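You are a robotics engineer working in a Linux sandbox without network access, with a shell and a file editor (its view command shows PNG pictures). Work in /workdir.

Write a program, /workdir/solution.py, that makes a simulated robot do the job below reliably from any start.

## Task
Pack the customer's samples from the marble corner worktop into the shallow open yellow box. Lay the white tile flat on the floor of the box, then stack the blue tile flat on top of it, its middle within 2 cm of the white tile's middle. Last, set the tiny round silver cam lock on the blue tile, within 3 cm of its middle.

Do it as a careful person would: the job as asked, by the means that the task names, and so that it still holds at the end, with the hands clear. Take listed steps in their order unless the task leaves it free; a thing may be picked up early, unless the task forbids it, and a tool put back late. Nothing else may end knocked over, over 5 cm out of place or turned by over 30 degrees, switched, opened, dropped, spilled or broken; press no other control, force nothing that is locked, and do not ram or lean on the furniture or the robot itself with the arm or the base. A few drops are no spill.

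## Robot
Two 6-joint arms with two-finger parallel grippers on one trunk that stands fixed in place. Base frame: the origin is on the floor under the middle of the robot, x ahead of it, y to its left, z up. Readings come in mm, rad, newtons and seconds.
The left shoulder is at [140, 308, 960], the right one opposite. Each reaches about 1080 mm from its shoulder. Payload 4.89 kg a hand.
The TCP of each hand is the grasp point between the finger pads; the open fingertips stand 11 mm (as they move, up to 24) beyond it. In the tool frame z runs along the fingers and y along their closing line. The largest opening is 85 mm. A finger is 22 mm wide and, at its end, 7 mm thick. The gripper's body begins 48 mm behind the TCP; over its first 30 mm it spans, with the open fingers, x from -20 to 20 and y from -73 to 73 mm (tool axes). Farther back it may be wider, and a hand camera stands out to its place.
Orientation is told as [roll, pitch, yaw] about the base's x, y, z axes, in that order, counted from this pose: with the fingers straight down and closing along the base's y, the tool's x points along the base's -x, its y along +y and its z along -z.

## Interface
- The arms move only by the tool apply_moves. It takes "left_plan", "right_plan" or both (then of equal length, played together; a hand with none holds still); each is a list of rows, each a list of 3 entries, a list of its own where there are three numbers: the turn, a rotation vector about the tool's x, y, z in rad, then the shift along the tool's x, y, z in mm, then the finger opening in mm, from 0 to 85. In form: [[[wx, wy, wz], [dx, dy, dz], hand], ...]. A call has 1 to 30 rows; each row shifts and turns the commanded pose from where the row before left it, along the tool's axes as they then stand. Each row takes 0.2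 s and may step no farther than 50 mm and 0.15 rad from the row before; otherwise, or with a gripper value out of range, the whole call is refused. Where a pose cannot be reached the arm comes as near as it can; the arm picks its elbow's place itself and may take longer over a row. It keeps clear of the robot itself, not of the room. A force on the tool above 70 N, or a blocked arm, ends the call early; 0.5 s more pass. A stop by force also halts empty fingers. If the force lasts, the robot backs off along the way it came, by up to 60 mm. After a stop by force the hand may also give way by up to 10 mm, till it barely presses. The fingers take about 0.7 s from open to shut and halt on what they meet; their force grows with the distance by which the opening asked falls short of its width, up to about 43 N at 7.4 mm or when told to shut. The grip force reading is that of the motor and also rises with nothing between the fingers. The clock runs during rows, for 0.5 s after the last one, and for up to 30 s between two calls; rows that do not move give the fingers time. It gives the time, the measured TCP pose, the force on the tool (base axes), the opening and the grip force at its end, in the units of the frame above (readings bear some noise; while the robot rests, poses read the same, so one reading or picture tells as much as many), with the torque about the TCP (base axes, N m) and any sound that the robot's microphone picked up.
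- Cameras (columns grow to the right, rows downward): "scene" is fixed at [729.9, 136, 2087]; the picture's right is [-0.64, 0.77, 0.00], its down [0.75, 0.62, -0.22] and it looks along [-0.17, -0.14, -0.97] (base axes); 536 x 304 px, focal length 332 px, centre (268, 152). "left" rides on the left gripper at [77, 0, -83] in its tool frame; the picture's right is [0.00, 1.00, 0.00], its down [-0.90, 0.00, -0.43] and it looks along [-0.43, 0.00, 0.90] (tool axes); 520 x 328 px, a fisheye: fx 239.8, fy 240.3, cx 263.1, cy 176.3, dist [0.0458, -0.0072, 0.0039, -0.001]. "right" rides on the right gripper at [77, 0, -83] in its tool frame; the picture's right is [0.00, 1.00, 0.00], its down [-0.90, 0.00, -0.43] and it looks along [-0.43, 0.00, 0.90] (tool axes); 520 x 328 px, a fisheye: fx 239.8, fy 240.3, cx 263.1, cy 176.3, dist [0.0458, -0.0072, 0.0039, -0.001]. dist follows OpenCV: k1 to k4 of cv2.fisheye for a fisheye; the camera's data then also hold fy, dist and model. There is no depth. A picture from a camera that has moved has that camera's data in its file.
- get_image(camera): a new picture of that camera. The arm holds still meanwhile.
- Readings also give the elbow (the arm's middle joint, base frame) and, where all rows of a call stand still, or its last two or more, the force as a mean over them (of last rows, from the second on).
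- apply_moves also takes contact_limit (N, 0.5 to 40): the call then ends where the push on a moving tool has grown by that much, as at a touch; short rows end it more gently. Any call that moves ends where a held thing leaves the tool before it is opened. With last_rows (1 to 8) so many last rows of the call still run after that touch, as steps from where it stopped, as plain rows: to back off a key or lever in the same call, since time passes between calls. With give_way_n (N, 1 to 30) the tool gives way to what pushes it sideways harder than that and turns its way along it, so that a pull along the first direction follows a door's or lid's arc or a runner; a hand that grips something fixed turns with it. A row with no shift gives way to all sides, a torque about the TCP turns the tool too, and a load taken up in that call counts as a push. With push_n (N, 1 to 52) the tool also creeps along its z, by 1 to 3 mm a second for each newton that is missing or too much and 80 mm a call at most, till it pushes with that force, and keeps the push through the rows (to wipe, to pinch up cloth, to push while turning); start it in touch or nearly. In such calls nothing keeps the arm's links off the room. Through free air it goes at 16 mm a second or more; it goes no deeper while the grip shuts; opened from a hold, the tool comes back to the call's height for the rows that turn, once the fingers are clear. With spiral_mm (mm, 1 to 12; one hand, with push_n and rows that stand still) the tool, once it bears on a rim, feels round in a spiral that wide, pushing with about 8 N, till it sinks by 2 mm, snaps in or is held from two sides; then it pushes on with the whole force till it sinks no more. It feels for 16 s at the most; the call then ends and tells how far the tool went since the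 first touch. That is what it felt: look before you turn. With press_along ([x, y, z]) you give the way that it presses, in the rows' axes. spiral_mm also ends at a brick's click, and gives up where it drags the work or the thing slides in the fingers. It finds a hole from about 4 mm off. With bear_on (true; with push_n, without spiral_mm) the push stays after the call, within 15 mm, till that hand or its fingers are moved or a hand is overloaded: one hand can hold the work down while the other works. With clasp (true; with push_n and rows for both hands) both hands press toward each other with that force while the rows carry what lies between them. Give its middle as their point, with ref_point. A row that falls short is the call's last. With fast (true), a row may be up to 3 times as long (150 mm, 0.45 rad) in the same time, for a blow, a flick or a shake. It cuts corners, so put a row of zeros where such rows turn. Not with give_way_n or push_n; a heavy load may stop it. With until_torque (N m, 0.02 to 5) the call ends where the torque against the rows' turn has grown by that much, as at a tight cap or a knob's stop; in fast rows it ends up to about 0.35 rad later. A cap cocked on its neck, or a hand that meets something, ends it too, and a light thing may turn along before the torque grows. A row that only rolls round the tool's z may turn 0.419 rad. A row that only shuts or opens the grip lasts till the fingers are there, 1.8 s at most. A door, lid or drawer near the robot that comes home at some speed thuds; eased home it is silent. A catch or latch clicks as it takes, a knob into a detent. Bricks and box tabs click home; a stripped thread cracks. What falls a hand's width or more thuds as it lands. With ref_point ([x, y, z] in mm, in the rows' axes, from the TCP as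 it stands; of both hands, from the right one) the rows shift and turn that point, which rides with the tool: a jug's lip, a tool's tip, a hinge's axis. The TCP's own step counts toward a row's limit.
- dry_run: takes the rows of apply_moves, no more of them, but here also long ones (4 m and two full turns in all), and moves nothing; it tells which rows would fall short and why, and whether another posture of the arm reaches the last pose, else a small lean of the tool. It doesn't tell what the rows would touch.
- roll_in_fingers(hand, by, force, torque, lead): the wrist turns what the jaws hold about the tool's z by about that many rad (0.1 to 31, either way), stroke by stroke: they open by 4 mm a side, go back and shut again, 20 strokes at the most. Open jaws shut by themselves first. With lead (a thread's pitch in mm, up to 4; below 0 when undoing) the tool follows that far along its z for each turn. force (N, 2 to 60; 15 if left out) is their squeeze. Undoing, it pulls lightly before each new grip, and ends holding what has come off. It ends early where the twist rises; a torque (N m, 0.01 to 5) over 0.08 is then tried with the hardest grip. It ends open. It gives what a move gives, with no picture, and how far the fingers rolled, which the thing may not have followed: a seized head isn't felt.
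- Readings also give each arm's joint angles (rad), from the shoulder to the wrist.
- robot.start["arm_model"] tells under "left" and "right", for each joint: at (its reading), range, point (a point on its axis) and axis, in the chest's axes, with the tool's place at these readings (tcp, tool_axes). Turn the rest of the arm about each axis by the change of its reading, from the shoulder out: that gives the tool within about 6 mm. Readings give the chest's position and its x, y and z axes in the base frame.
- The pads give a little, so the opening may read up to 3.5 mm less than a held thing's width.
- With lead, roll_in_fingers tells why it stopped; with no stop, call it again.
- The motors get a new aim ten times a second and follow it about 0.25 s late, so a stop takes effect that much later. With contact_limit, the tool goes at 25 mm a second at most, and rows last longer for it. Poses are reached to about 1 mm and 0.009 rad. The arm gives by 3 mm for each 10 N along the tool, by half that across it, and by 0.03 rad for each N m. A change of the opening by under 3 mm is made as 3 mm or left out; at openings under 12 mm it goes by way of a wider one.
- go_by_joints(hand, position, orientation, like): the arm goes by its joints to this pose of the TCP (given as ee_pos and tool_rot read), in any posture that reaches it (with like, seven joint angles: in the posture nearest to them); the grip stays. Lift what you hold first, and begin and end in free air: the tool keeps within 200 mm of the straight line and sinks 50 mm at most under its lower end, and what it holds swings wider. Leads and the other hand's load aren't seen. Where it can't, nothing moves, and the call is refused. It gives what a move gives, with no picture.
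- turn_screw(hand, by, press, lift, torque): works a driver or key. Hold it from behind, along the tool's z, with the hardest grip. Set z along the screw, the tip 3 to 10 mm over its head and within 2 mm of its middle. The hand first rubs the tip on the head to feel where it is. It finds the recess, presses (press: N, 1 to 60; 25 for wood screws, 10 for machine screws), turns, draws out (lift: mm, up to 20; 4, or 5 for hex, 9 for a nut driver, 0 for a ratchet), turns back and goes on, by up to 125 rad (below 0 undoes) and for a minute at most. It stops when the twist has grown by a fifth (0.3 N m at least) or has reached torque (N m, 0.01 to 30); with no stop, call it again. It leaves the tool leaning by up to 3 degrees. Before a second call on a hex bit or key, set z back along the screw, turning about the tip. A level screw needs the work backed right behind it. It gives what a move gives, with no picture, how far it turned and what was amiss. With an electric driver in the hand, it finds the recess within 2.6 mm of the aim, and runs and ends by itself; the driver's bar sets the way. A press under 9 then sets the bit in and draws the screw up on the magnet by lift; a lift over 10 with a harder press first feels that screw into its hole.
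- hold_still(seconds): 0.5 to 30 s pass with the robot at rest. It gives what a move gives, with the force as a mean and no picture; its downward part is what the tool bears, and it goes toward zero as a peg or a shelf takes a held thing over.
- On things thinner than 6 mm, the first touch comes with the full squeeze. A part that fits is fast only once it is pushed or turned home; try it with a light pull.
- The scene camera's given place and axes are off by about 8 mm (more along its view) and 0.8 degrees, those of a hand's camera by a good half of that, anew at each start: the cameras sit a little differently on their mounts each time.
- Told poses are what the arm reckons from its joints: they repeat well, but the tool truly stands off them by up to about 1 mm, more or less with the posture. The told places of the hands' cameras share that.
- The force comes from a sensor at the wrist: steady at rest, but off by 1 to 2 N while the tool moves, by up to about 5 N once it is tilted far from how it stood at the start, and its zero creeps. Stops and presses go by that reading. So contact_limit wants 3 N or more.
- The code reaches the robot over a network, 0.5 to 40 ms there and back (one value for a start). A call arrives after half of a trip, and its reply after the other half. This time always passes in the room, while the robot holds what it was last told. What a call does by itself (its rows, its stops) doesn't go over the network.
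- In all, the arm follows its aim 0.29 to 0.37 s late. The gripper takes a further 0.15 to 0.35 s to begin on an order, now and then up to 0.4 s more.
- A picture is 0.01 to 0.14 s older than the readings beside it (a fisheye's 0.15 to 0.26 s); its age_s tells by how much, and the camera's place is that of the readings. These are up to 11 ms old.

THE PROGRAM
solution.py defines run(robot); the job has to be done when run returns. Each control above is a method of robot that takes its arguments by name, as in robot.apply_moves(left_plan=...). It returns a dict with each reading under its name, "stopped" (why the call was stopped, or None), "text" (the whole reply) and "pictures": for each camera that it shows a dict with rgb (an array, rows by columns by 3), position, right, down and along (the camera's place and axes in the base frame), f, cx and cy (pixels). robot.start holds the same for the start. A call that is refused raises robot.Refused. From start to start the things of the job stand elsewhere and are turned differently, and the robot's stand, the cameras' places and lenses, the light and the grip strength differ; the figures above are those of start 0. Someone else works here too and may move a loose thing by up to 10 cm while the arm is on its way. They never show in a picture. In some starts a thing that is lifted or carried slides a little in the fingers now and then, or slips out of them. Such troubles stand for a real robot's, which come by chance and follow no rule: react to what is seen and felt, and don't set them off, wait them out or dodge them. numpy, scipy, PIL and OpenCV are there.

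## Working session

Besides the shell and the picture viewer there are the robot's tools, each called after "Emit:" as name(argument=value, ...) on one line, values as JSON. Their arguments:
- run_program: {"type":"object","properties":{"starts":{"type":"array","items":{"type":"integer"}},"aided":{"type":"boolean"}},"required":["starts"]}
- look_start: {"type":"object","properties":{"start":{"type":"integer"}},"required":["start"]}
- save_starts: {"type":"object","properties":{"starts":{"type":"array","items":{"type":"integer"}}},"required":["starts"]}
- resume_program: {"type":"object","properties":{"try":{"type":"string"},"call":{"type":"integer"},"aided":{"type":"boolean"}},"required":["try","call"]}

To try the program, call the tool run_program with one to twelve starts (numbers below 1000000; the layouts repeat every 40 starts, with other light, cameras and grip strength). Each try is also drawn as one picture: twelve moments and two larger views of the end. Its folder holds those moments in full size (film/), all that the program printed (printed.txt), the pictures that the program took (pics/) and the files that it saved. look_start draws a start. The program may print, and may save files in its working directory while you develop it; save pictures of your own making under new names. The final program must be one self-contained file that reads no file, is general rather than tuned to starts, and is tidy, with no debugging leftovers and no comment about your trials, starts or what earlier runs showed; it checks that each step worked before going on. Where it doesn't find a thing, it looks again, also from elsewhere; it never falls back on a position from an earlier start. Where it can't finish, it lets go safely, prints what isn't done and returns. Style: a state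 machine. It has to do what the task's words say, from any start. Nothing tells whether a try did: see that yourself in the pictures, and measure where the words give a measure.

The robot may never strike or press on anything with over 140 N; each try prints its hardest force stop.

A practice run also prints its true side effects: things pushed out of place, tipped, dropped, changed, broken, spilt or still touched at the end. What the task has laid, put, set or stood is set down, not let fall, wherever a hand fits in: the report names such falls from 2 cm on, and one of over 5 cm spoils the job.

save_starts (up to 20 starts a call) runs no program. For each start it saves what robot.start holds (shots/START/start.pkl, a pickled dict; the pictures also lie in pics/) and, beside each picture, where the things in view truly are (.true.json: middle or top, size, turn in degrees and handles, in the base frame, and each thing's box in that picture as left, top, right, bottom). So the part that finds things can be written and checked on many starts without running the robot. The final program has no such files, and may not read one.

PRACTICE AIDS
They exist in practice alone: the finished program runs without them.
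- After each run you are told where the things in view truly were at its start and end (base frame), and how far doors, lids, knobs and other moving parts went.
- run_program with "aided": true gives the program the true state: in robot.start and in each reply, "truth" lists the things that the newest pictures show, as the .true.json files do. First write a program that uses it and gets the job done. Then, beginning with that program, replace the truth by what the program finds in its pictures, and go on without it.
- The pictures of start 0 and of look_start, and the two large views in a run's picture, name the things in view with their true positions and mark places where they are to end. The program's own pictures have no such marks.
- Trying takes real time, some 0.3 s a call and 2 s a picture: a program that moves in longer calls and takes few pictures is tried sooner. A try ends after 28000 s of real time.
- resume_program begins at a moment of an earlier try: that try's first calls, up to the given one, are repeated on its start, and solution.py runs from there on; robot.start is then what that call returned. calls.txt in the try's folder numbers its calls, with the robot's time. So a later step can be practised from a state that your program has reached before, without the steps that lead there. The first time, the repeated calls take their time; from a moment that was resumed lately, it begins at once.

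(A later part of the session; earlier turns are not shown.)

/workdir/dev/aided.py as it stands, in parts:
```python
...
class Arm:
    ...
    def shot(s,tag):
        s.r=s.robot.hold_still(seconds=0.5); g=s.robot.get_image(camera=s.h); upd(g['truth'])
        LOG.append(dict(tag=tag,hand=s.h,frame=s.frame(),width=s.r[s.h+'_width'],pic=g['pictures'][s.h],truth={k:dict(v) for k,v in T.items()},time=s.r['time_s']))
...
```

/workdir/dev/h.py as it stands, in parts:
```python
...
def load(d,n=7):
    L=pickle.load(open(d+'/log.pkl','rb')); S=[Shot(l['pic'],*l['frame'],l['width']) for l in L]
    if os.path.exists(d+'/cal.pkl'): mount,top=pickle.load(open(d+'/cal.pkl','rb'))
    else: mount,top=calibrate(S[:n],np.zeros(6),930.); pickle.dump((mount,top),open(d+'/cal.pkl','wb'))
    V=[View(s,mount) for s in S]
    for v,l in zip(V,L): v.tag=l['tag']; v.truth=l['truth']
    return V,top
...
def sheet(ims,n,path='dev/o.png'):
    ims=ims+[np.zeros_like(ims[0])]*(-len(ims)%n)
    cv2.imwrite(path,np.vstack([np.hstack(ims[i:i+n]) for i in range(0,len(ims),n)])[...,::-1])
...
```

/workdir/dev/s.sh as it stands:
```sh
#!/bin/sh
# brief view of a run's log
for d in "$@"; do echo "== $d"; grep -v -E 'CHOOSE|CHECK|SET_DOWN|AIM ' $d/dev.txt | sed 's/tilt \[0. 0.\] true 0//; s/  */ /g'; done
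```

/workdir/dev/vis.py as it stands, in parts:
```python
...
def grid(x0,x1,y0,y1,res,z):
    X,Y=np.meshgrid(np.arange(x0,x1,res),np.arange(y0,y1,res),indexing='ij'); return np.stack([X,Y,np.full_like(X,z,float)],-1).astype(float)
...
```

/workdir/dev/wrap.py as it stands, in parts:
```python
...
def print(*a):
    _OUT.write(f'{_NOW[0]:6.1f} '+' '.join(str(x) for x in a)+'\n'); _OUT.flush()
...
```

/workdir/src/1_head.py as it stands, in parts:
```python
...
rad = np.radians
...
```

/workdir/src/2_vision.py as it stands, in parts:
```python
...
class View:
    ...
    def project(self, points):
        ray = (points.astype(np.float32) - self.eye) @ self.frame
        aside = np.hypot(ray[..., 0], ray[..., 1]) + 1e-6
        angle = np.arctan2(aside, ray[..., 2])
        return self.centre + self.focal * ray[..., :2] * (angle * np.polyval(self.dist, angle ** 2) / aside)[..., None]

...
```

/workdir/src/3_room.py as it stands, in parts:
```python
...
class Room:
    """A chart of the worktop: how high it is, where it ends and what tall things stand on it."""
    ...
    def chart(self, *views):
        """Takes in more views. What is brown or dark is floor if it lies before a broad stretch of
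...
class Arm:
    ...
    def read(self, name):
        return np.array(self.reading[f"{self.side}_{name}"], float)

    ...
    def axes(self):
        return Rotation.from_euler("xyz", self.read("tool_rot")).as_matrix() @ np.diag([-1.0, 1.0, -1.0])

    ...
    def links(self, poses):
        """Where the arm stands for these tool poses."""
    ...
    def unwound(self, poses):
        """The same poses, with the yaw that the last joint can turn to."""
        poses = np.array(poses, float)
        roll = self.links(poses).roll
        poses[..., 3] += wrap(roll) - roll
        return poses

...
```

```bash
cd /workdir; dev/s.sh runs/012_start3 | head -60;  dev/s.sh runs/012_start7 | cut -c1-190
```

```text
== runs/012_start3
 0.0 PREPARE 
 3.9 SURVEY 
 39.7 find box v8 n9 0.48 [ 449.8 -218.7 932.5] err [-1.5 -1.2 3. ] -0.2 
 39.7 find white tile v8 n9 0.42 [925.7 45.9 932.5] err [-1.1 0.6 2.5] -0.5 
 39.7 find blue tile v8 n9 0.54 [750.8 -75.3 932.5] err [ 0.8 -1.3 2.5] -0.2 
 39.7 find cam lock v8 n9 0.71 [ 640.2 -465.8 932.5] err [-1.1 -0.9 2.5] 0.0 
 39.7 LOCATE WHITE 
 51.6 find white tile v9 n1 0.56 [925. 46.8 932.5] err [-0.1 0.1 2.5] -0.2 
 51.6 PUSH WHITE 
 51.6 push left [ -5.5 -37.5] [-0.7 -0.7] 85 tilt 35.0 cost now 6.9
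 98.1 feel False -0.6 above end; pose [960. 95.1 955.6] [133.8 34.9]
 103.5 SHORT left [888. 29.4 960.2 2.3 0.6] [-0.4 3.9 2.2 0. -0. ]
 109.5 LOCATE WHITE 
 115.4 SHORT right [865.3 77.6 999.6 2.7 0.8] [-3.2 2.6 -0. 0. -0. ]
 116.4 truth white [925.0, 47.0, 934.0] -> [891.0, -12.0, 934.0] 91.0 tilt 0
 116.4 truth blue [750.0, -74.0, 934.0] -> [749.0, -81.0, 934.0] -96.0 tilt 0
 116.4 find white tile v10 n1 0.37 [890.3 -11.4 932.5] err [ 0.7 -0.6 2.5] 0.3 
 124.3 find white tile v11 n2 0.48 [890.5 -12.3 932.5] err [0.5 0.3 2.5] -0.0 
 124.3 GRASP WHITE 
 130.0 feel False 1.7 above end; pose [885.1 -12.9 944.4] [ 0.5 -19.7]
 132.1 CARRY WHITE 
 137.1 STOP stopped in row 11 (right hand): the held thing left the tool; the commanded pose is now th [757.3, -153.0, 967.8]
 137.1 The white tile slipped out of the fingers.
 137.1 RECOVER WHITE 
 142.7 truth white [891.0, -12.0, 934.0] -> [780.0, -124.0, 942.0] 109.0 tilt 7
 142.7 find box v12 n1 0.63 [ 449.2 -218.1 932.5] err [-0.7 -1. 3. ] 0.3 
 142.7 find white tile v12 n1 -0.33 [ 648.7 -244.5 932.5] err [163.4 71.2 -5.5] -20.2 tilt [0. 0.] true 7
 147.4 find white tile v13 n2 0.56 [ 783.7 -122.5 940.4] err [-4.1 0.1 2.4] 0.8 tilt [1.4 5.2] true 7
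 151.0 find white tile v14 n2 0.59 [ 783.4 -122.5 940.4] err [-3.7 0.3 2.4] 0.2 tilt [0.6 8.6] true 7
 151.0 LOCATE WHITE 
 153.7 find white tile v15 n1 0.66 [ 782.8 -123. 939.2] err [-2.9 0.4 1.1] -0.3 tilt [-0.8 7.1] true 7
 158.3 find white tile v16 n2 0.62 [ 782.8 -122.8 938.5] err [-2.9 0.2 0.5] -0.6 tilt [-1.7 5.2] true 7
 158.3 PUSH WHITE 
 158.3 push right [38.1 37.3] [-0. -1.] 55 tilt 0.0 cost now 18.2
 200.0 feel False -0.1 above end; pose [807.3 -53.1 964.6] [-130.3 -0.1]
 203.9 LOCATE WHITE 
 210.2 truth white [780.0, -124.0, 942.0] -> [794.0, -148.0, 940.0] 130.0 tilt 4
 210.2 find white tile v17 n1 0.71 [ 796. -147.7 937.9] err [-1.6 1.4 1.9] -0.5 tilt [-1.7 5.7] true 4
 213.4 find white tile v18 n2 0.62 [ 796.8 -148.9 932.5] err [-1.6 2.5 -3.5] -0.5 tilt [0. 0.] true 4
 213.4 GRASP WHITE 
 218.3 feel False 1.7 above end; pose [ 774. -168.5 941.3] [39.5 0. ]
 220.6 CARRY WHITE 
 230.1 hold [-30.1 13.4 0.1] -> same err [-0.6 0.8 -0.5] 0.0 tilt [-0.1 0. ] true 2 | box err [-0.7 -1. 3. ] 0.3 til
 233.5 feel True 6.9 above end; pose [ 464.8 -244.1 949.8] [119.6 0. ]
 246.3 truth white [450.0, -220.0, 980.0] -> [450.0, -219.0, 938.0] -150.0 tilt 0
 246.3 find box v20 n1 0.64 [ 449.2 -218.6 932.5] err [-1.1 -0.8 3. ] 0.2 
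 246.3 find white tile v20 n1 0.57 [ 450.3 -220.1 936.5] err [ 1.1 -0.3 2.5] -1.4 
 246.3 LOCATE BLUE 
 253.7 find blue tile v21 n1 0.84 [749.6 -82.3 932.5] err [ 0.7 -1.3 2.5] 0.1 
 253.7 GRASP BLUE 
 258.7 feel True 1.6 above end; pose [750. -82.2 941.2] [-5.8 0. ]
 260.8 CARRY BLUE 
 272.3 hold [-0.7 15.1 0.4] -> same err [-0.3 -0.2 0.5] -0.4 | box err [-1.1 -0.8 3. ] 0.2 til
 275.5 feel True 4.5 above end; pose [ 450. -221.4 957.1] [118.6 0.5]
 282.6 truth blue [450.0, -221.0, 977.0] -> [449.0, -221.0, 946.0] 29.0 tilt 0
 282.6 find box v23 n1 0.62 [ 449.3 -218.2 932.5] err [-0.8 -1. 3. ] 0.3 
 282.6 find blue tile v23 n1 0.78 [ 451.1 -221.3 944.5] err [-1.2 -1.7 2.5] -0.2 
 282.6 LOCATE CAM 
 287.4 find cam lock v24 n1 0.78 [ 640.2 -466.2 932.5] err [-1.5 -0.8 2.5] 0.0 
== runs/012_start7
 0.0 PREPARE 
 6.1 SURVEY 
 38.5 find box v8 n9 0.71 [ 477.3 -209.4 931.1] err [ 0.2 -0.6 1.6] -0.4 
 38.5 find white tile v8 n9 0.30 [751.3 54.5 931.1] err [ 1.2 -1.1 1.1] 0.1 
 38.5 find blue tile v8 n9 0.53 [ 752.7 -291.5 931.1] err [-2.3 0.5 1.1] 0.0 
 38.5 find cam lock v8 n9 0.71 [ 676.7 -430. 931.1] err [ 1. -0.4 1.1] 0.0 
 38.5 LOCATE WHITE 
 51.8 find white tile v9 n1 0.57 [752.8 53.4 931.1] err [-0.6 -0.7 1.1] -0.0 
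 51.8 GRASP WHITE 
 56.9 feel True 2.4 above end; pose [752.6 53.2 940.6] [156.7 0. ]
 59.0 CARRY WHITE 
 65.7 STOP stopped in row 18 (right hand): the held thing left the tool; the commanded pose is now th [692.0, -268.9, 964.5]
 65.7 The white tile slipped out of the fingers.
 65.7 RECOVER WHITE 
 78.0 truth white [752.0, 53.0, 934.0] -> [694.0, -262.0, 942.0] 47.0 tilt 0
 78.0 find box v10 n1 0.64 [ 476.8 -208.8 931.1] err [ 1. -0.7 1.6] -0.5 
 78.0 find white tile v10 n1 0.27 [ 699.9 -262.2 931.1] err [-4.4 -3.9 -6.9] -1.1 
 86.1 find white tile v11 n2 0.46 [ 694.3 -260.6 931.1] err [ 0.7 -1.2 -6.9] -0.7 
 86.1 LOCATE WHITE 
 89.2 STOP stopped in row 8 (right hand): the arm was blocked; the commanded pose is now the measured [697.1, -230.7, 998.6]
 89.2 A move in LOCATE failed: stopped in row 8 (right hand): the arm was blocked; the commanded pose is now the measured one
 89.2 RECOVER WHITE 
 92.3 STOP stopped in row 3 (right hand): the arm was blocked; the commanded pose is now the measured [686.0, -226.0, 994.8]
 92.3 RECOVER WHITE 
 95.4 STOP stopped in row 3 (right hand): the arm was blocked; the commanded pose is now the measured [681.0, -221.7, 996.2]
 95.4 RECOVER WHITE 
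 102.8 find box v12 n1 0.61 [ 476.3 -208.7 931.1] err [ 1.5 -0.3 1.6] -0.3 
 102.8 find white tile v12 n1 -0.33 [ 722.6 -280.6 931.1] err [-33.6 -5.9 -6.9] -0.0 
 106.3 STOP stopped in row 10 (right hand): the arm was blocked; the commanded pose is now the measure [684.6, -269.1, 995.0]
 106.3 RECOVER WHITE 
 109.3 STOP stopped in row 2 (right hand): the arm was blocked; the commanded pose is now the measured [682.3, -266.9, 993.2]
 109.3 RECOVER WHITE 
 112.7 STOP stopped in row 2 (right hand): the arm was blocked; the commanded pose is now the measured [679.8, -265.2, 994.1]
 112.7 RECOVER WHITE 
 118.3 find box v13 n1 0.59 [ 476.4 -208.7 931.1] err [ 1.4 -0.4 1.6] -0.2 
 118.3 find white tile v13 n1 -0.17 [ 688.6 -259.8 963.3] err [ 4.4 3.5 24.9] 7.2 tilt [-12.1 -22.9] true 0
 123.1 find white tile v14 n2 0.61 [ 694.2 -260.9 931.1] err [ 0.6 -0.9 -6.9] -0.4 
 123.1 LOCATE WHITE 
 128.5 find white tile v15 n1 0.52 [ 693.3 -260.6 931.1] err [ 1.4 -0.5 -6.9] -0.2 
 128.5 GRASP WHITE 
 133.3 feel True 2.5 above end; pose [ 682. -249.7 940.7] [-43. 0.1]
 135.4 CARRY WHITE 
 144.0 STOP stopped in row 30 (right hand): the held thing left the tool; the commanded pose is now th [624.9, -360.8, 968.1]
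 144.0 The white tile slipped out of the fingers.
 144.0 RECOVER WHITE 
 151.0 truth white [694.0, -262.0, 942.0] -> [633.0, -338.0, 934.0] -165.0 tilt 0
 151.0 find box v16 n1 0.63 [ 476.3 -209. 931.1] err [ 1.2 -0.1 1.6] -0.5 
 151.0 find white tile v16 n1 0.24 [ 628.7 -337.6 936.4] err [-1.5 -3.6 6.4] 0.5 tilt [0.9 7.1] true 0
 157.1 find white tile v17 n2 0.45 [ 632.6 -335.4 931.1] err [-2.6 0.3 1.1] -0.5 
 157.1 LOCATE WHITE 
 159.9 find white tile v18 n1 0.64 [ 633. -335.3 931.1] err [-2.6 0.7 1.1] -0.5 
 159.9 GRASP WHITE 
 164.8 feel True 2.7 above end; pose [ 641. -364.3 940.9] [-75.1 0.4]
 167.0 CARRY WHITE 
 169.5 STOP stopped in row 4 (right hand): the held thing left the tool; the commanded pose is now the [640.2, -364.4, 988.7]
 169.5 The white tile slipped out of the fingers.
 169.5 RECOVER WHITE 
 175.2 truth white [633.0, -338.0, 934.0] -> [636.0, -342.0, 934.0] -164.0 tilt 0
 175.2 find box v19 n1 0.63 [ 476.8 -208.9 931.1] err [ 0.9 -0.6 1.6] -0.7 
 175.2 find white tile v19 n1 0.23 [ 630.7 -337. 938.2] err [-6.1 -3.2 8.1] 0.6 tilt [-2.1 8.7] true 0
 182.2 find white tile v20 n2 0.48 [ 635.7 -340.7 931.1] err [-1.3 0. 1.1] 0.1 
 182.2 LOCATE WHITE 
 187.4 find white tile v21 n1 0.63 [ 635.1 -338.7 931.1] err [-3.4 0.1 1.1] 0.2 
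 187.4 GRASP WHITE 
 192.4 feel True 2.8 above end; pose [ 643.5 -367.8 941. ] [-74.2 -0.1]
 194.8 CARRY WHITE 
 201.4 hold [29.4 14.4 -0.1] -> [72.1 17.1 3. ] err [-46.3 -0.7 -2.6] 0.0 tilt [-3.3 0. ] true 0 | box err [ 0.9 -0.6 1.6] -0.7 ti
 204.3 feel True 40.1 above end; pose [ 525.7 -263.8 981.5] [-48.4 2.9]
 204.3 The white tile didn't come to rest where it should.
 206.2 hold [72.1 17.1 3. ] -> same err [-45.8 -0.4 0.6] 0.1 tilt [0.1 0. ] true 2 | box err [ 0.9 -0.6 1.6] -0.7 ti
 207.9 feel True 39.9 above end; pose [ 524.7 -263.5 981.3] [-49. 3.2]
 207.9 The white tile didn't come to rest where it should.
 209.7 hold [72.1 17.1 3. ] -> same err [-45.8 -0.5 0.9] 0.5 tilt [0.1 0. ] true 2 | box err [ 0.9 -0.6 1.6] -0.7 ti
 209.7 CARRY WHITE aside
 216.2 feel True 12.6 above end; pose [ 492.8 -500.2 950. ] [-0.2 2.9]
 222.0 truth white [507.0, -243.0, 977.0] -> [466.0, -500.0, 934.0] -90.0 tilt 0
 222.0 find box v25 n1 0.61 [ 476.1 -209.2 931.1] err [1.2 0.1 1.6] -0.3 
 222.0 find white tile v25 n1 -0.23 [ 382.5 -362.6 931.1] err [-83.5 137.4 1.1] 56.7 
 226.0 find white tile v26 n2 0.53 [ 464.8 -498.7 931.1] err [-1.2 1.3 1.1] -0.7 
 230.4 find white tile v27 n2 0.69 [ 464.6 -498.9 931.1] err [-1.4 1.1 1.1] -0.4 
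 230.4 LOCATE WHITE 
 232.9 find white tile v28 n1 0.64 [ 464.9 -498.9 931.1] err [-1.1 1.1 1.1] -0.5 
 232.9 GRASP WHITE 
 237.6 feel True 2.5 above end; pose [ 464.8 -498.4 940.7] [-0.8 0. ]
 239.7 CARRY WHITE 
 243.1 STOP stopped in row 7 (right hand): the held thing left the tool; the commanded pose is now the [552.3, -409.1, 959.3]
 243.1 The white tile slipped out of the fingers.
 243.1 RECOVER WHITE 
 249.0 truth white [466.0, -500.0, 934.0] -> [512.0, -452.0, 934.0] -106.0 tilt 0
 249.0 find box v29 n1 0.60 [ 476.4 -208.3 931.1] err [ 1.7 -0.7 1.6] -0.7 
 249.0 find white tile v29 n1 -0.14 [ 495.7 -447.4 931.1] err [-17. -0.1 1.1] -0.9 
 252.6 find white tile v30 n2 0.58 [ 511.6 -450.6 931.1] err [-0.8 1.3 1.1] -0.4 
 256.7 find white tile v31 n2 0.73 [ 510.4 -450.5 931.1] err [-2. 1. 1.1] -0.2 
 256.7 LOCATE WHITE 
 259.2 find white tile v32 n1 0.59 [ 510.6 -449.8 931.1] err [-1.9 1.7 1.1] -0.6 
 259.2 GRASP WHITE 
 264.0 feel True 2.5 above end; pose [ 510.2 -449.9 940.7] [-16.6 0. ]
 266.1 CARRY WHITE 
 272.8 hold [ 0.6 14.6 -0.1] -> [-0.9 16.6 -2.2] err [0.2 0.3 0.8] 0.5 tilt [2.2 0. ] true 0 | box err [ 1.7 -0.7 1.6] -0.7 ti
 279.0 STOP stopped in row 26 (right hand): the held thing left the tool; the commanded pose is now th [477.3, -208.8, 991.8]
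 279.0 The white tile slipped out of the fingers.
 279.0 RECOVER WHITE 
 284.3 truth white [477.0, -210.0, 975.0] -> [478.0, -208.0, 969.0] 0.0 tilt 0
 284.3 find box v34 n1 0.47 [ 476. -208.7 931.1] err [ 1.6 -0.1 1.6] -0.4 
 284.3 find white tile v34 n1 0.72 [ 478.3 -207. 963.3] err [ 1.1 -0.4 -1.7] -0.4 tilt [1.6 0.5] true 0
 284.3 LOCATE WHITE 
 288.6 find white tile v35 n1 0.79 [ 477.2 -205.1 957.1] err [ 2.7 0.8 -7.9] -0.5 tilt [-2.9 0.1] true 0
 293.4 find white tile v36 n2 0.76 [ 477.7 -206.8 962.1] err [ 1.2 0.2 -2.9] 0.2 tilt [0. 2.2] true 0
 293.4 GRASP WHITE 
 300.5 feel False -0.3 above end; pose [ 477.7 -207.1 967.5] [90.2 0.1]
 302.9 CARRY WHITE 
 307.6 hold [-0.3 13.8 -0.5] -> [-0.6 11.6 -0.7] err [ 2.1 0.3 -0.4] 0.8 tilt [0.5 0. ] true 0 | box err [ 1.6 -0.1 1.6] -0.4 ti
 311.1 feel True 9.0 above end; pose [ 476.4 -209.2 948.7] [131.7 -0.4]
 324.2 truth white [477.0, -210.0, 981.0] -> [477.0, -210.0, 938.0] 42.0 tilt 0
 324.2 find box v38 n1 0.63 [ 477. -209. 931.1] err [ 0.8 -0.6 1.6] -0.8 
 324.2 find white tile v38 n1 0.51 [ 477.1 -209.2 935.1] err [ 0.6 -0.6 1.1] 0.0 
 324.2 LOCATE BLUE 
 331.4 find blue tile v39 n1 0.86 [ 754.2 -291.3 931.1] err [-0.8 0.7 1.1] 0.2 
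 331.4 GRASP BLUE 
 336.3 feel True 2.6 above end; pose [ 754.3 -291.4 940.8] [0.4 0. ]
 338.6 CARRY BLUE 
 346.3 hold [-0.1 14.9 -0.1] -> [-0.5 19.1 -0.5] err [-0.3 -0.3 -1.2] -0.1 tilt [0.6 0. ] true 0 | box err [ 0.8 -0.6 1.6] -0.8 ti
 349.3 feel True 4.3 above end; pose [ 476.5 -208.7 959.5] [-48.1 -0.4]
 356.3 truth blue [478.0, -209.0, 975.0] -> [477.0, -209.0, 946.0] -138.0 tilt 0
 356.3 find box v41 n1 0.59 [ 477.1 -208.8 931.1] err [ 0.8 -0.9 1.6] 0.0 
 356.3 find blue tile v41 n1 0.74 [ 476.5 -207.7 943.1] err [-1.3 0.5 1.1] -0.2 
 356.3 LOCATE CAM 
 360.8 find cam lock v42 n1 0.53 [ 677.1 -430. 931.1] err [ 0.8 -0.7 1.1] 0.0 
 360.8 GRASP CAM 
 366.0 feel True 2.7 above end; pose [ 677.3 -429.5 952.8] [0.1 0.2]
 368.1 The fingers didn't get hold of the cam lock.
 370.4 LOCATE CAM 
 373.4 truth lock [677.0, -431.0, 936.0] -> [638.0, -495.0, 936.0] 46.0 tilt 0
 373.4 find cam lock v43 n1 0.86 [ 636.8 -493. 931.1] err [ 2.2 -0.6 1.1] 0.0 
 376.6 find cam lock v44 n2 0.91 [ 636.9 -493.1 931.1] err [ 2.1 -0.6 1.1] 0.0 
 376.6 GRASP CAM 
 381.9 feel True 2.5 above end; pose [ 637.2 -493.4 952.6] [-29.9 -0.3]
 384.1 CARRY CAM 
 392.3 hold [ 0.3 24.7 0.2] -> same err [ 1.6 -0.1 0.3] 0.0 tilt [-0.4 0. ] true 0 | box err [ 0.8 -0.9 1.6] 0.0 til
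 394.9 feel True 5.9 above end; pose [ 476.7 -207.8 974.7] [-18.1 0.3]
 401.0 truth lock [478.0, -208.0, 978.0] -> [478.0, -208.0, 956.0] 75.0 tilt 0
 401.0 find box v46 n1 0.59 [ 476.7 -209.1 931.1] err [ 0.9 -0.4 1.6] 0.1 
 401.0 find blue tile v46 n1 0.75 [ 476.7 -208. 943.1] err [-0.9 0.5 1.1] 0.0 
 401.0 find cam lock v46 n1 0.89 [ 477.2 -206.8 951.1] err [ 1.1 -1. 1.1] 0.0 
 401.0 FINISH CAM 
 403.9 Both tiles and the cam lock are packed.
```

View /workdir/runs/012_start3/film.png

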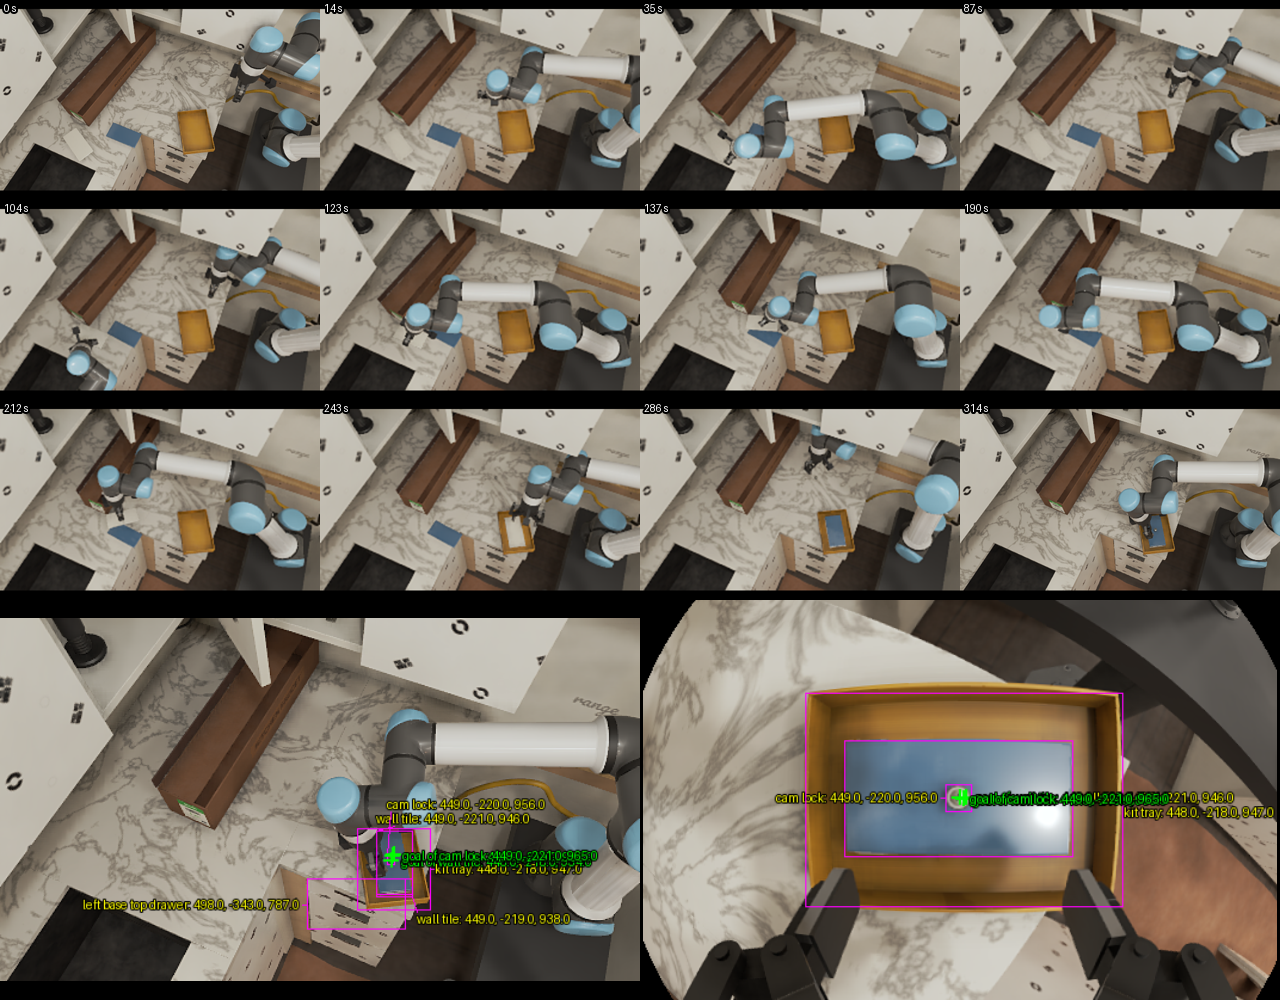

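```bash
cd /workdir; sed -n 30,62p runs/012_start7/calls.txt | cut -c1-220; ls runs/012_start7 runs/012_start7/film
```

```text
30 38.5 s get_image
31 50.8 s apply_moves
32 51.8 s hold_still
33 51.8 s get_image
34 53.9 s apply_moves
35 54.7 s apply_moves
36 56.9 s apply_moves
37 57.8 s apply_moves
38 59.0 s apply_moves
39 61.2 s apply_moves
40 65.7 s apply_moves
41 66.7 s apply_moves
42 67.6 s apply_moves
43 74.4 s apply_moves
44 77.0 s apply_moves
45 78.0 s hold_still
46 78.0 s get_image
47 85.1 s apply_moves
48 86.1 s hold_still
49 86.2 s get_image
50 89.2 s apply_moves
51 90.2 s apply_moves
52 91.1 s apply_moves
53 92.3 s apply_moves
54 93.2 s apply_moves
55 94.1 s apply_moves
56 95.4 s apply_moves
57 97.2 s apply_moves
58 98.1 s apply_moves
59 101.8 s apply_moves
60 102.8 s hold_still
61 102.9 s get_image
62 106.3 s apply_moves
runs/012_start7:
cal.pkl
calls.txt
dev.txt
film
film.png
log.pkl
pics
printed.txt
solution.py

runs/012_start7/film:
00_0s.png
01_19s.png
02_51s.png
03_74s.png
04_102s.png
05_122s.png
06_156s.png
07_186s.png
08_233s.png
09_279s.png
10_349s.png
11_404s.png
```

```bash
cd /workdir; cat > /tmp/a.py <<'E'
exec(open('dev/h.py').read())
V,top=load('runs/012_start3')
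room=Room(top); room.chart(*V[:9])
def plan(room,V=()):
    im=np.zeros(room.grid.shape[:2]+(3,),np.uint8)
    im[room.seen['pale']]=(200,200,200); im[room.seen['brown']&~room.seen['pale']]=(150,80,40); im[room.seen['dark']&~room.seen['pale']]=(50,50,80)
    im[room.clutter>100,0]=255; im[(room.inset>0)&(room.inset<5)]=(0,255,0)
    for v in V:
        p=((v.shot.tcp[:2]-room.LOW)/2).astype(int); q=((v.eye[:2]-room.LOW)/2).astype(int); cv2.line(im,p[::-1].tolist(),q[::-1].tolist(),(0,0,255),1); cv2.circle(im,p[::-1].tolist(),2,(0,0,255),-1)
    return cv2.resize(im[::-1,::-1],(520,493),interpolation=cv2.INTER_AREA)[40:368]
ims=[plan(room,V[:9])]
for i in (12,13,14,15,16,17):
    room.chart(V[i]); ims.append(V[i].shot.picture['rgb']); print(i,V[i].shot.tcp,V[i].eye,np.degrees(np.arccos(-V[i].shot.axes[2,2])))
    if i in(14,16): ims.append(plan(room,V[12:i+1]))
sheet(ims,3)
E
python3 /tmp/a.py
```

```text
12 [ 481.4 -201.2 1031.5] [ 444.23 -221.78 1132.3 ] 19.59716834375213
13 [ 778.2 -135.4 1022.5] [ 743.91 -172.93 1119.51] 15.068790011940646
14 [ 783.2 -122.9 1035.5] [ 714.36 -147.18 1116.1 ] 0.2562343789702446
15 [ 784.2 -122.3 1035.5] [ 714.98 -146.   1115.8 ] 0.2562343789702446
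16 [ 783.8  -90.4 1028.5] [ 781.93 -133.81 1129.18] 19.885516805730614
17 [ 783.6 -122.9 1033.4] [ 714.7  -145.35 1114.49] 0.41711931395256385
```

View /workdir/dev/o.png

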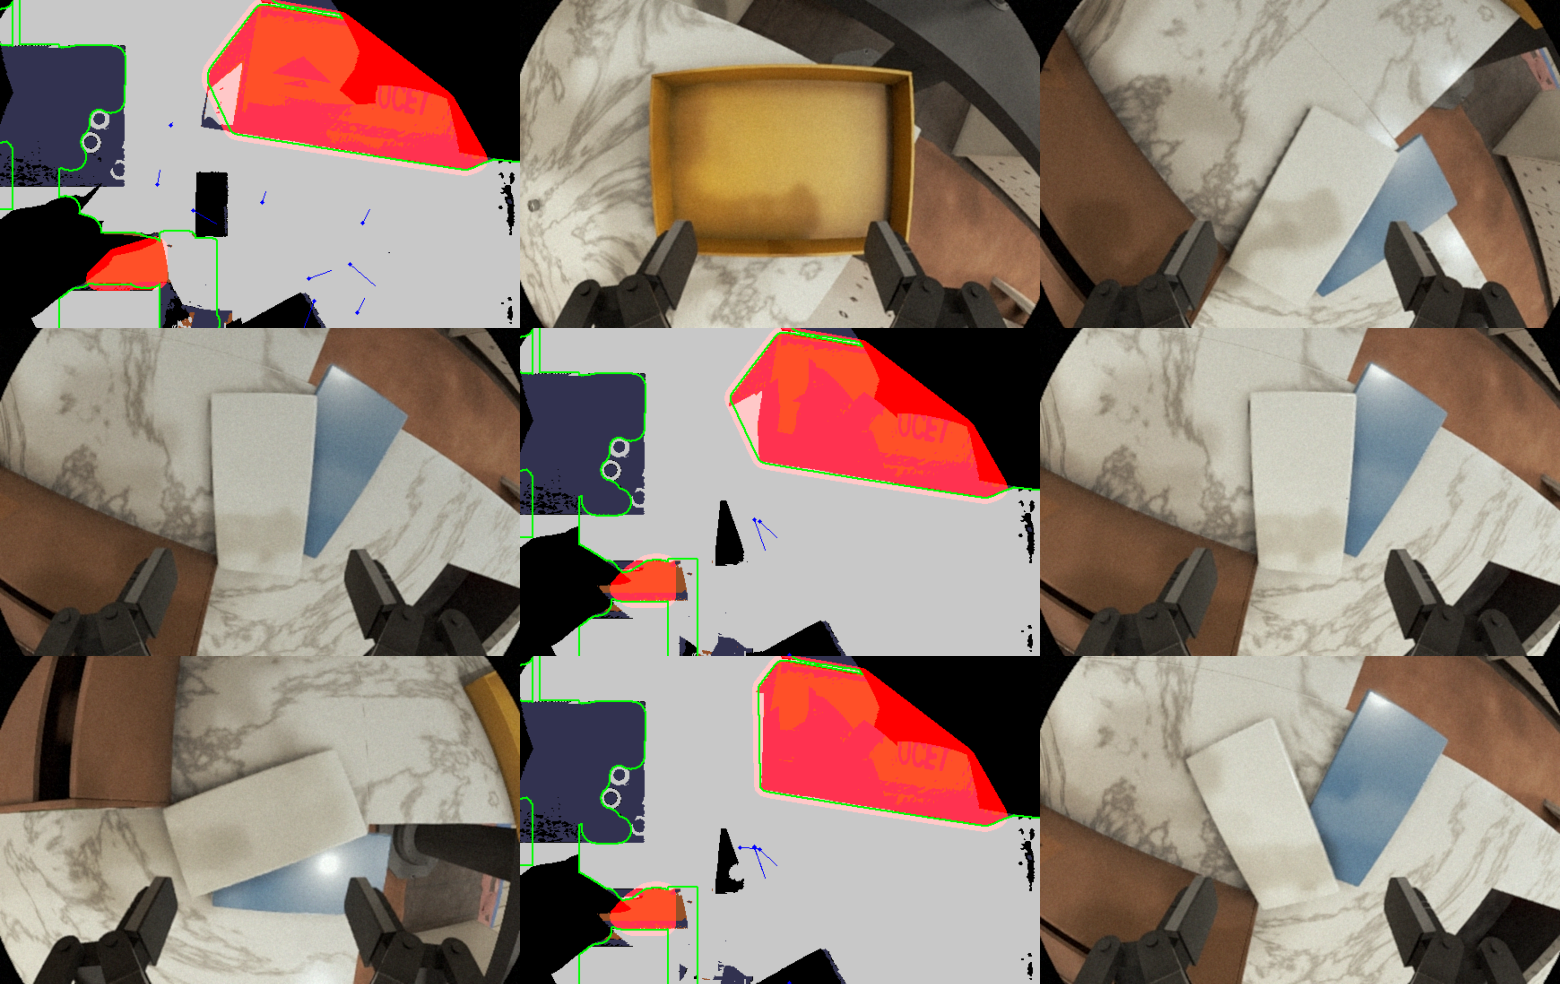

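```bash
cd /workdir; cat > /tmp/a.py <<'E'
exec(open('dev/h.py').read())
V,top=load('runs/012_start3')
ims=[]
fs=sorted(glob.glob('runs/012_start3/film/*.png')); print(fs)
for f in fs[4:8]:
    im=cv2.imread(f)[...,::-1]; h,w=im.shape[:2]; ims.append(cv2.resize(im[int(h*.3):int(h*.9),int(w*.05):int(w*.6)],(520,328)))
for i in (7,8,9,10,11):
    im=V[i].shot.picture['rgb'].copy()
    for x in range(850,1100,50):
        for y in range(-200,1,50):
            u=V[i].project(np.array([x,y,top])); cv2.circle(im,u.round().astype(int).tolist(),2,(255,0,0) if (x,y)==(900,-50) else (0,255,0),-1)
    ims.append(im)
sheet(ims,3)
E
python3 /tmp/a.py; awk '$2>100 && $2<150' runs/012_start3/calls.txt
```

```text
['runs/012_start3/film/00_0s.png', 'runs/012_start3/film/01_14s.png', 'runs/012_start3/film/02_35s.png', 'runs/012_start3/film/03_87s.png', 'runs/012_start3/film/04_104s.png', 'runs/012_start3/film/05_123s.png', 'runs/012_start3/film/06_137s.png', 'runs/012_start3/film/07_190s.png', 'runs/012_start3/film/08_212s.png', 'runs/012_start3/film/09_243s.png', 'runs/012_start3/film/10_286s.png', 'runs/012_start3/film/11_314s.png']
39 103.5 s apply_moves
40 104.6 s apply_moves
41 109.5 s apply_moves
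42 115.4 s apply_moves
43 116.4 s hold_still
44 116.4 s get_image
45 123.3 s apply_moves
46 124.3 s hold_still
47 124.3 s get_image
48 126.3 s apply_moves
49 128.0 s apply_moves
50 130.0 s apply_moves
51 130.8 s apply_moves
52 132.1 s apply_moves
53 134.1 s apply_moves
54 137.1 s apply_moves
55 138.1 s apply_moves
56 138.9 s apply_moves
57 141.7 s apply_moves
58 142.7 s hold_still
59 142.8 s get_image
60 146.4 s apply_moves
61 147.4 s hold_still
62 147.4 s get_image
```

View /workdir/dev/o.png

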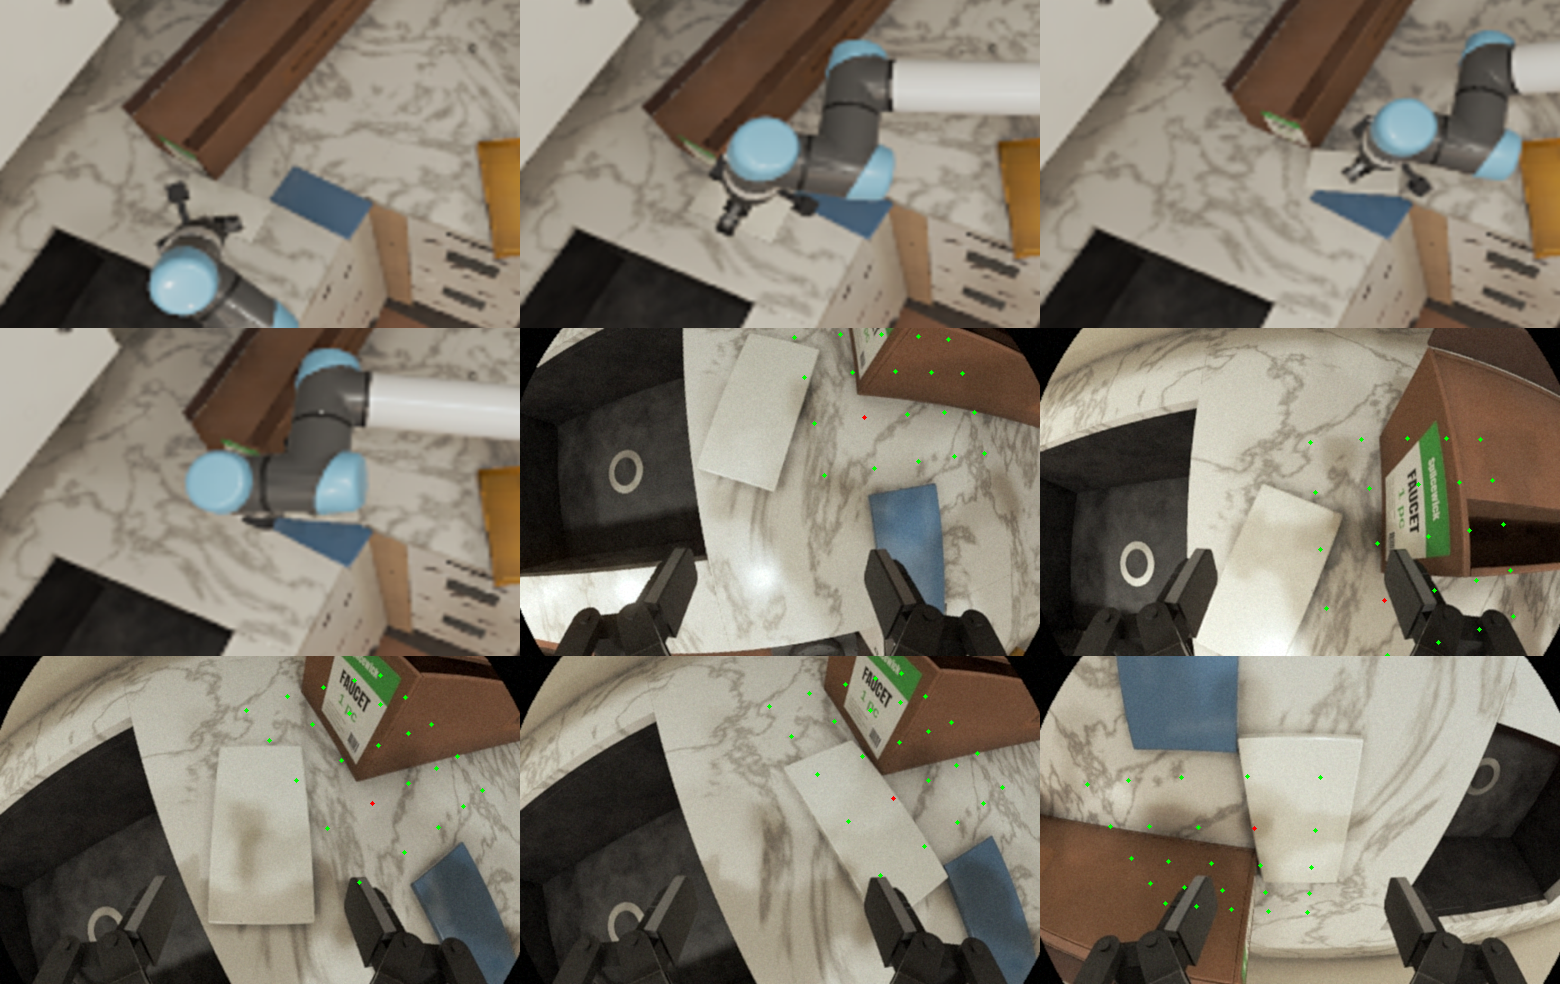

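```bash
cd /workdir; cat > /tmp/a.py <<'E'
exec(open('dev/h.py').read())
V,top=load('runs/012_start7')
st=pickle.load(open(glob.glob('shots/7/start.pkl')[0],'rb'))
class R: start=st
arm=Arm(R,'right')
for i in range(len(V)):
    s=V[i].shot; z=s.axes[:,2]; y=s.axes[:,1]; yaw=np.arctan2(-y[0],y[1]); tilt=np.arctan2(s.axes[2,0],-z[2]); p=arm.unwound(np.r_[s.tcp,yaw,tilt])
    if i<16:
        L=arm.links(p); print(i,p[:3],np.degrees(p[3:]),'elbow',L.elbow,'end',L.forearm_end,'roll',L.roll.round(2))
for p in [(697.1,-230.7,998.6),(686,-226,994.8),(684.6,-269.1,995),(679.8,-265.2,994.1)]:
    for t in (0,10,20):
        for yw in (-43,137,27,-113):
            if t==0 and yw!=-43: continue
            L=arm.links(np.r_[p,rad(yw),rad(t)]); print(p,yw,t,L.elbow,L.forearm_end)
ims=[]
for f in sorted(glob.glob('runs/012_start7/film/*.png'))[3:6]:
    im=cv2.imread(f)[...,::-1]; ims.append(cv2.resize(im,(780,440)))
sheet(ims,2)
E
python3 /tmp/a.py
```

```text
0 [ 540.  -300.1 1054.9] [-19.99  -0.23] elbow [  53.52 -420.02 1384.82] end [ 435.29 -430.88 1296.59] roll -0.32
1 [ 619.9 -380.1 1054.9] [49.9   0.23] elbow [ 121.81 -430.68 1380.22] end [ 499.5  -494.75 1297.17] roll 1.04
2 [ 588.7 -290.  1050.7] [110.02  15.07] elbow [ 106.55 -415.19 1382.28] end [ 482.24 -374.78 1278.  ] roll 1.82
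3 [ 511.9 -396.6 1042.5] [155.08  25.1 ] elbow [ -52.09 -398.44 1369.24] end [ 303.86 -467.54 1220.33] roll 2.92
4 [ 712.3 -408.5 1043.8] [154.94  25.1 ] elbow [ 152.42 -433.45 1374.49] end [ 509.92 -484.71 1222.11] roll 2.87
5 [ 759.9 -184.  1037.9] [164.75  30.08] elbow [ 230.2  -382.01 1347.42] end [ 585.3  -302.34 1201.79] roll 2.71
6 [ 740.1  -31.5 1053.6] [60.34 10.08] elbow [ 361.3  -299.37 1234.16] end [ 719.   -155.92 1305.72] roll 0.66
7 [ 798.    48.9 1043.1] [169.81  25.38] elbow [ 329.95 -277.59 1255.51] end [ 675.62  -94.99 1226.79] roll 2.53
8 [ 930.    17.8 1025.6] [174.98  39.71] elbow [ 394.72 -277.23 1179.27] end [ 754.37 -123.61 1152.74] roll 2.75
9 [ 751.7   54.4 1026. ] [157.22   0.11] elbow [ 366.79 -275.26 1215.78] end [ 718.06 -109.31 1267.94] roll 2.3
10 [ 445.5 -238.1 1050.1] [-138.39   19.6 ] elbow [ -92.28 -417.46 1356.64] end [ 285.65 -424.26 1252.81] roll -2.43
11 [ 729.  -247.7 1021.1] [25.59 20.  ] elbow [ 332.61 -393.22 1284.79] end [ 722.67 -354.62 1280.95] roll 0.33
12 [ 503.6 -183.8 1031.4] [41.81 19.88] elbow [ 145.88 -394.46 1375.31] end [ 512.39 -284.58 1290.17] roll 0.42
13 [ 503.8 -183.  1031.4] [41.77 20.11] elbow [ 147.32 -393.85 1374.97] end [ 513.71 -283.28 1290.22] roll 0.41
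14 [ 723.6 -246.1 1020.4] [26.34 20.  ] elbow [ 327.54 -392.6  1288.93] end [ 717.36 -352.39 1280.16] roll 0.34
15 [ 694.5 -261.7  997.5] [-43.49   0.11] elbow [ 224.58 -413.96 1351.66] end [ 599.97 -399.73 1239.71] roll -0.8
(697.1, -230.7, 998.6) -43 0 [ 233.27 -405.24 1347.66] [ 608.97 -372.81 1240.67]
(697.1, -230.7, 998.6) -43 10 [ 252.65 -412.49 1338.62] [ 634.01 -397.24 1249.31]
(697.1, -230.7, 998.6) 137 10 [ 218.79 -398.49 1353.49] [ 586.02 -348.27 1225.91]
(697.1, -230.7, 998.6) 27 10 [ 268.77 -397.37 1329.35] [ 651.02 -355.56 1253.26]
(697.1, -230.7, 998.6) -113 10 [ 213.66 -416.05 1356.09] [ 584.57 -406.04 1229.68]
(697.1, -230.7, 998.6) -43 20 [ 275.9  -420.5  1325.94] [ 660.81 -421.04 1251.83]
(697.1, -230.7, 998.6) 137 20 [ 210.27 -391.64 1356.39] [ 565.5  -324.14 1205.03]
(697.1, -230.7, 998.6) 27 20 [ 308.05 -388.11 1303.47] [ 694.22 -338.15 1258.51]
(697.1, -230.7, 998.6) -113 20 [ 198.48 -424.96 1361.65] [ 561.02 -437.43 1213.12]
(686, -226, 994.8) -43 0 [ 225.77 -404.42 1350.88] [ 599.12 -368.88 1236.87]
(686, -226, 994.8) -43 10 [ 244.65 -411.38 1342.56] [ 623.97 -393.26 1245.41]
(686, -226, 994.8) 137 10 [ 211.88 -397.89 1356.18] [ 576.36 -344.36 1222.24]
(686, -226, 994.8) 27 10 [ 260.95 -396.47 1333.61] [ 641.16 -351.57 1249.52]
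(686, -226, 994.8) -113 10 [ 206.15 -415.07 1358.92] [ 574.59 -402.12 1225.76]
(686, -226, 994.8) -43 20 [ 267.48 -419.07 1330.78] [ 650.59 -416.99 1247.88]
(686, -226, 994.8) 137 20 [ 203.98 -391.18 1358.68] [ 556.   -320.23 1201.54]
(686, -226, 994.8) 27 20 [ 299.82 -387.12 1309.17] [ 684.37 -334.09 1254.79]
(686, -226, 994.8) -113 20 [ 191.04 -423.75 1364.15] [ 550.91 -433.49 1209.07]
(684.6, -269.1, 995) -43 0 [ 214.79 -415.98 1355.65] [ 588.27 -405.79 1237.07]
(684.6, -269.1, 995) -43 10 [ 235.05 -423.3  1347.13] [ 613.81 -430.   1246.39]
(684.6, -269.1, 995) 137 10 [ 199.79 -409.52 1361.08] [ 565.03 -381.62 1221.53]
(684.6, -269.1, 995) 27 10 [ 249.92 -409.88 1339.93] [ 630.72 -389.18 1249.31]
(684.6, -269.1, 995) -113 10 [ 196.01 -425.05 1362.49] [ 563.64 -438.16 1227.1 ]
(684.6, -269.1, 995) -43 20 [ 259.37 -431.72 1335.02] [ 641.26 -453.79 1249.45]
(684.6, -269.1, 995) 137 20 [ 191.31 -403.33 1363.72] [ 544.49 -357.96 1199.83]
(684.6, -269.1, 995) 27 20 [ 288.56 -402.44 1317.73] [ 674.22 -372.46 1254.34]
(684.6, -269.1, 995) -113 20 [ 181.69 -432.49 1366.89] [ 539.84 -468.65 1211.75]
(679.8, -265.2, 994.1) -43 0 [ 211.62 -415.08 1356.87] [ 584.35 -402.5  1236.17]
(679.8, -265.2, 994.1) -43 10 [ 231.66 -422.23 1348.65] [ 609.78 -426.69 1245.42]
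(679.8, -265.2, 994.1) 137 10 [ 196.88 -408.77 1362.06] [ 561.22 -378.34 1220.72]
(679.8, -265.2, 994.1) 27 10 [ 246.71 -408.88 1341.49] [ 626.8  -385.85 1248.45]
(679.8, -265.2, 994.1) -113 10 [ 192.74 -424.11 1363.59] [ 559.66 -434.91 1226.09]
(679.8, -265.2, 994.1) -43 20 [ 255.78 -430.46 1336.95] [ 637.12 -450.44 1248.43]
(679.8, -265.2, 994.1) 137 20 [ 188.65 -402.67 1364.55] [ 540.76 -354.68 1199.13]
(679.8, -265.2, 994.1) 27 20 [ 285.3  -401.32 1319.74] [ 670.3  -369.07 1253.51]
(679.8, -265.2, 994.1) -113 20 [ 178.35 -431.45 1367.9 ] [ 535.79 -465.41 1210.65]
```

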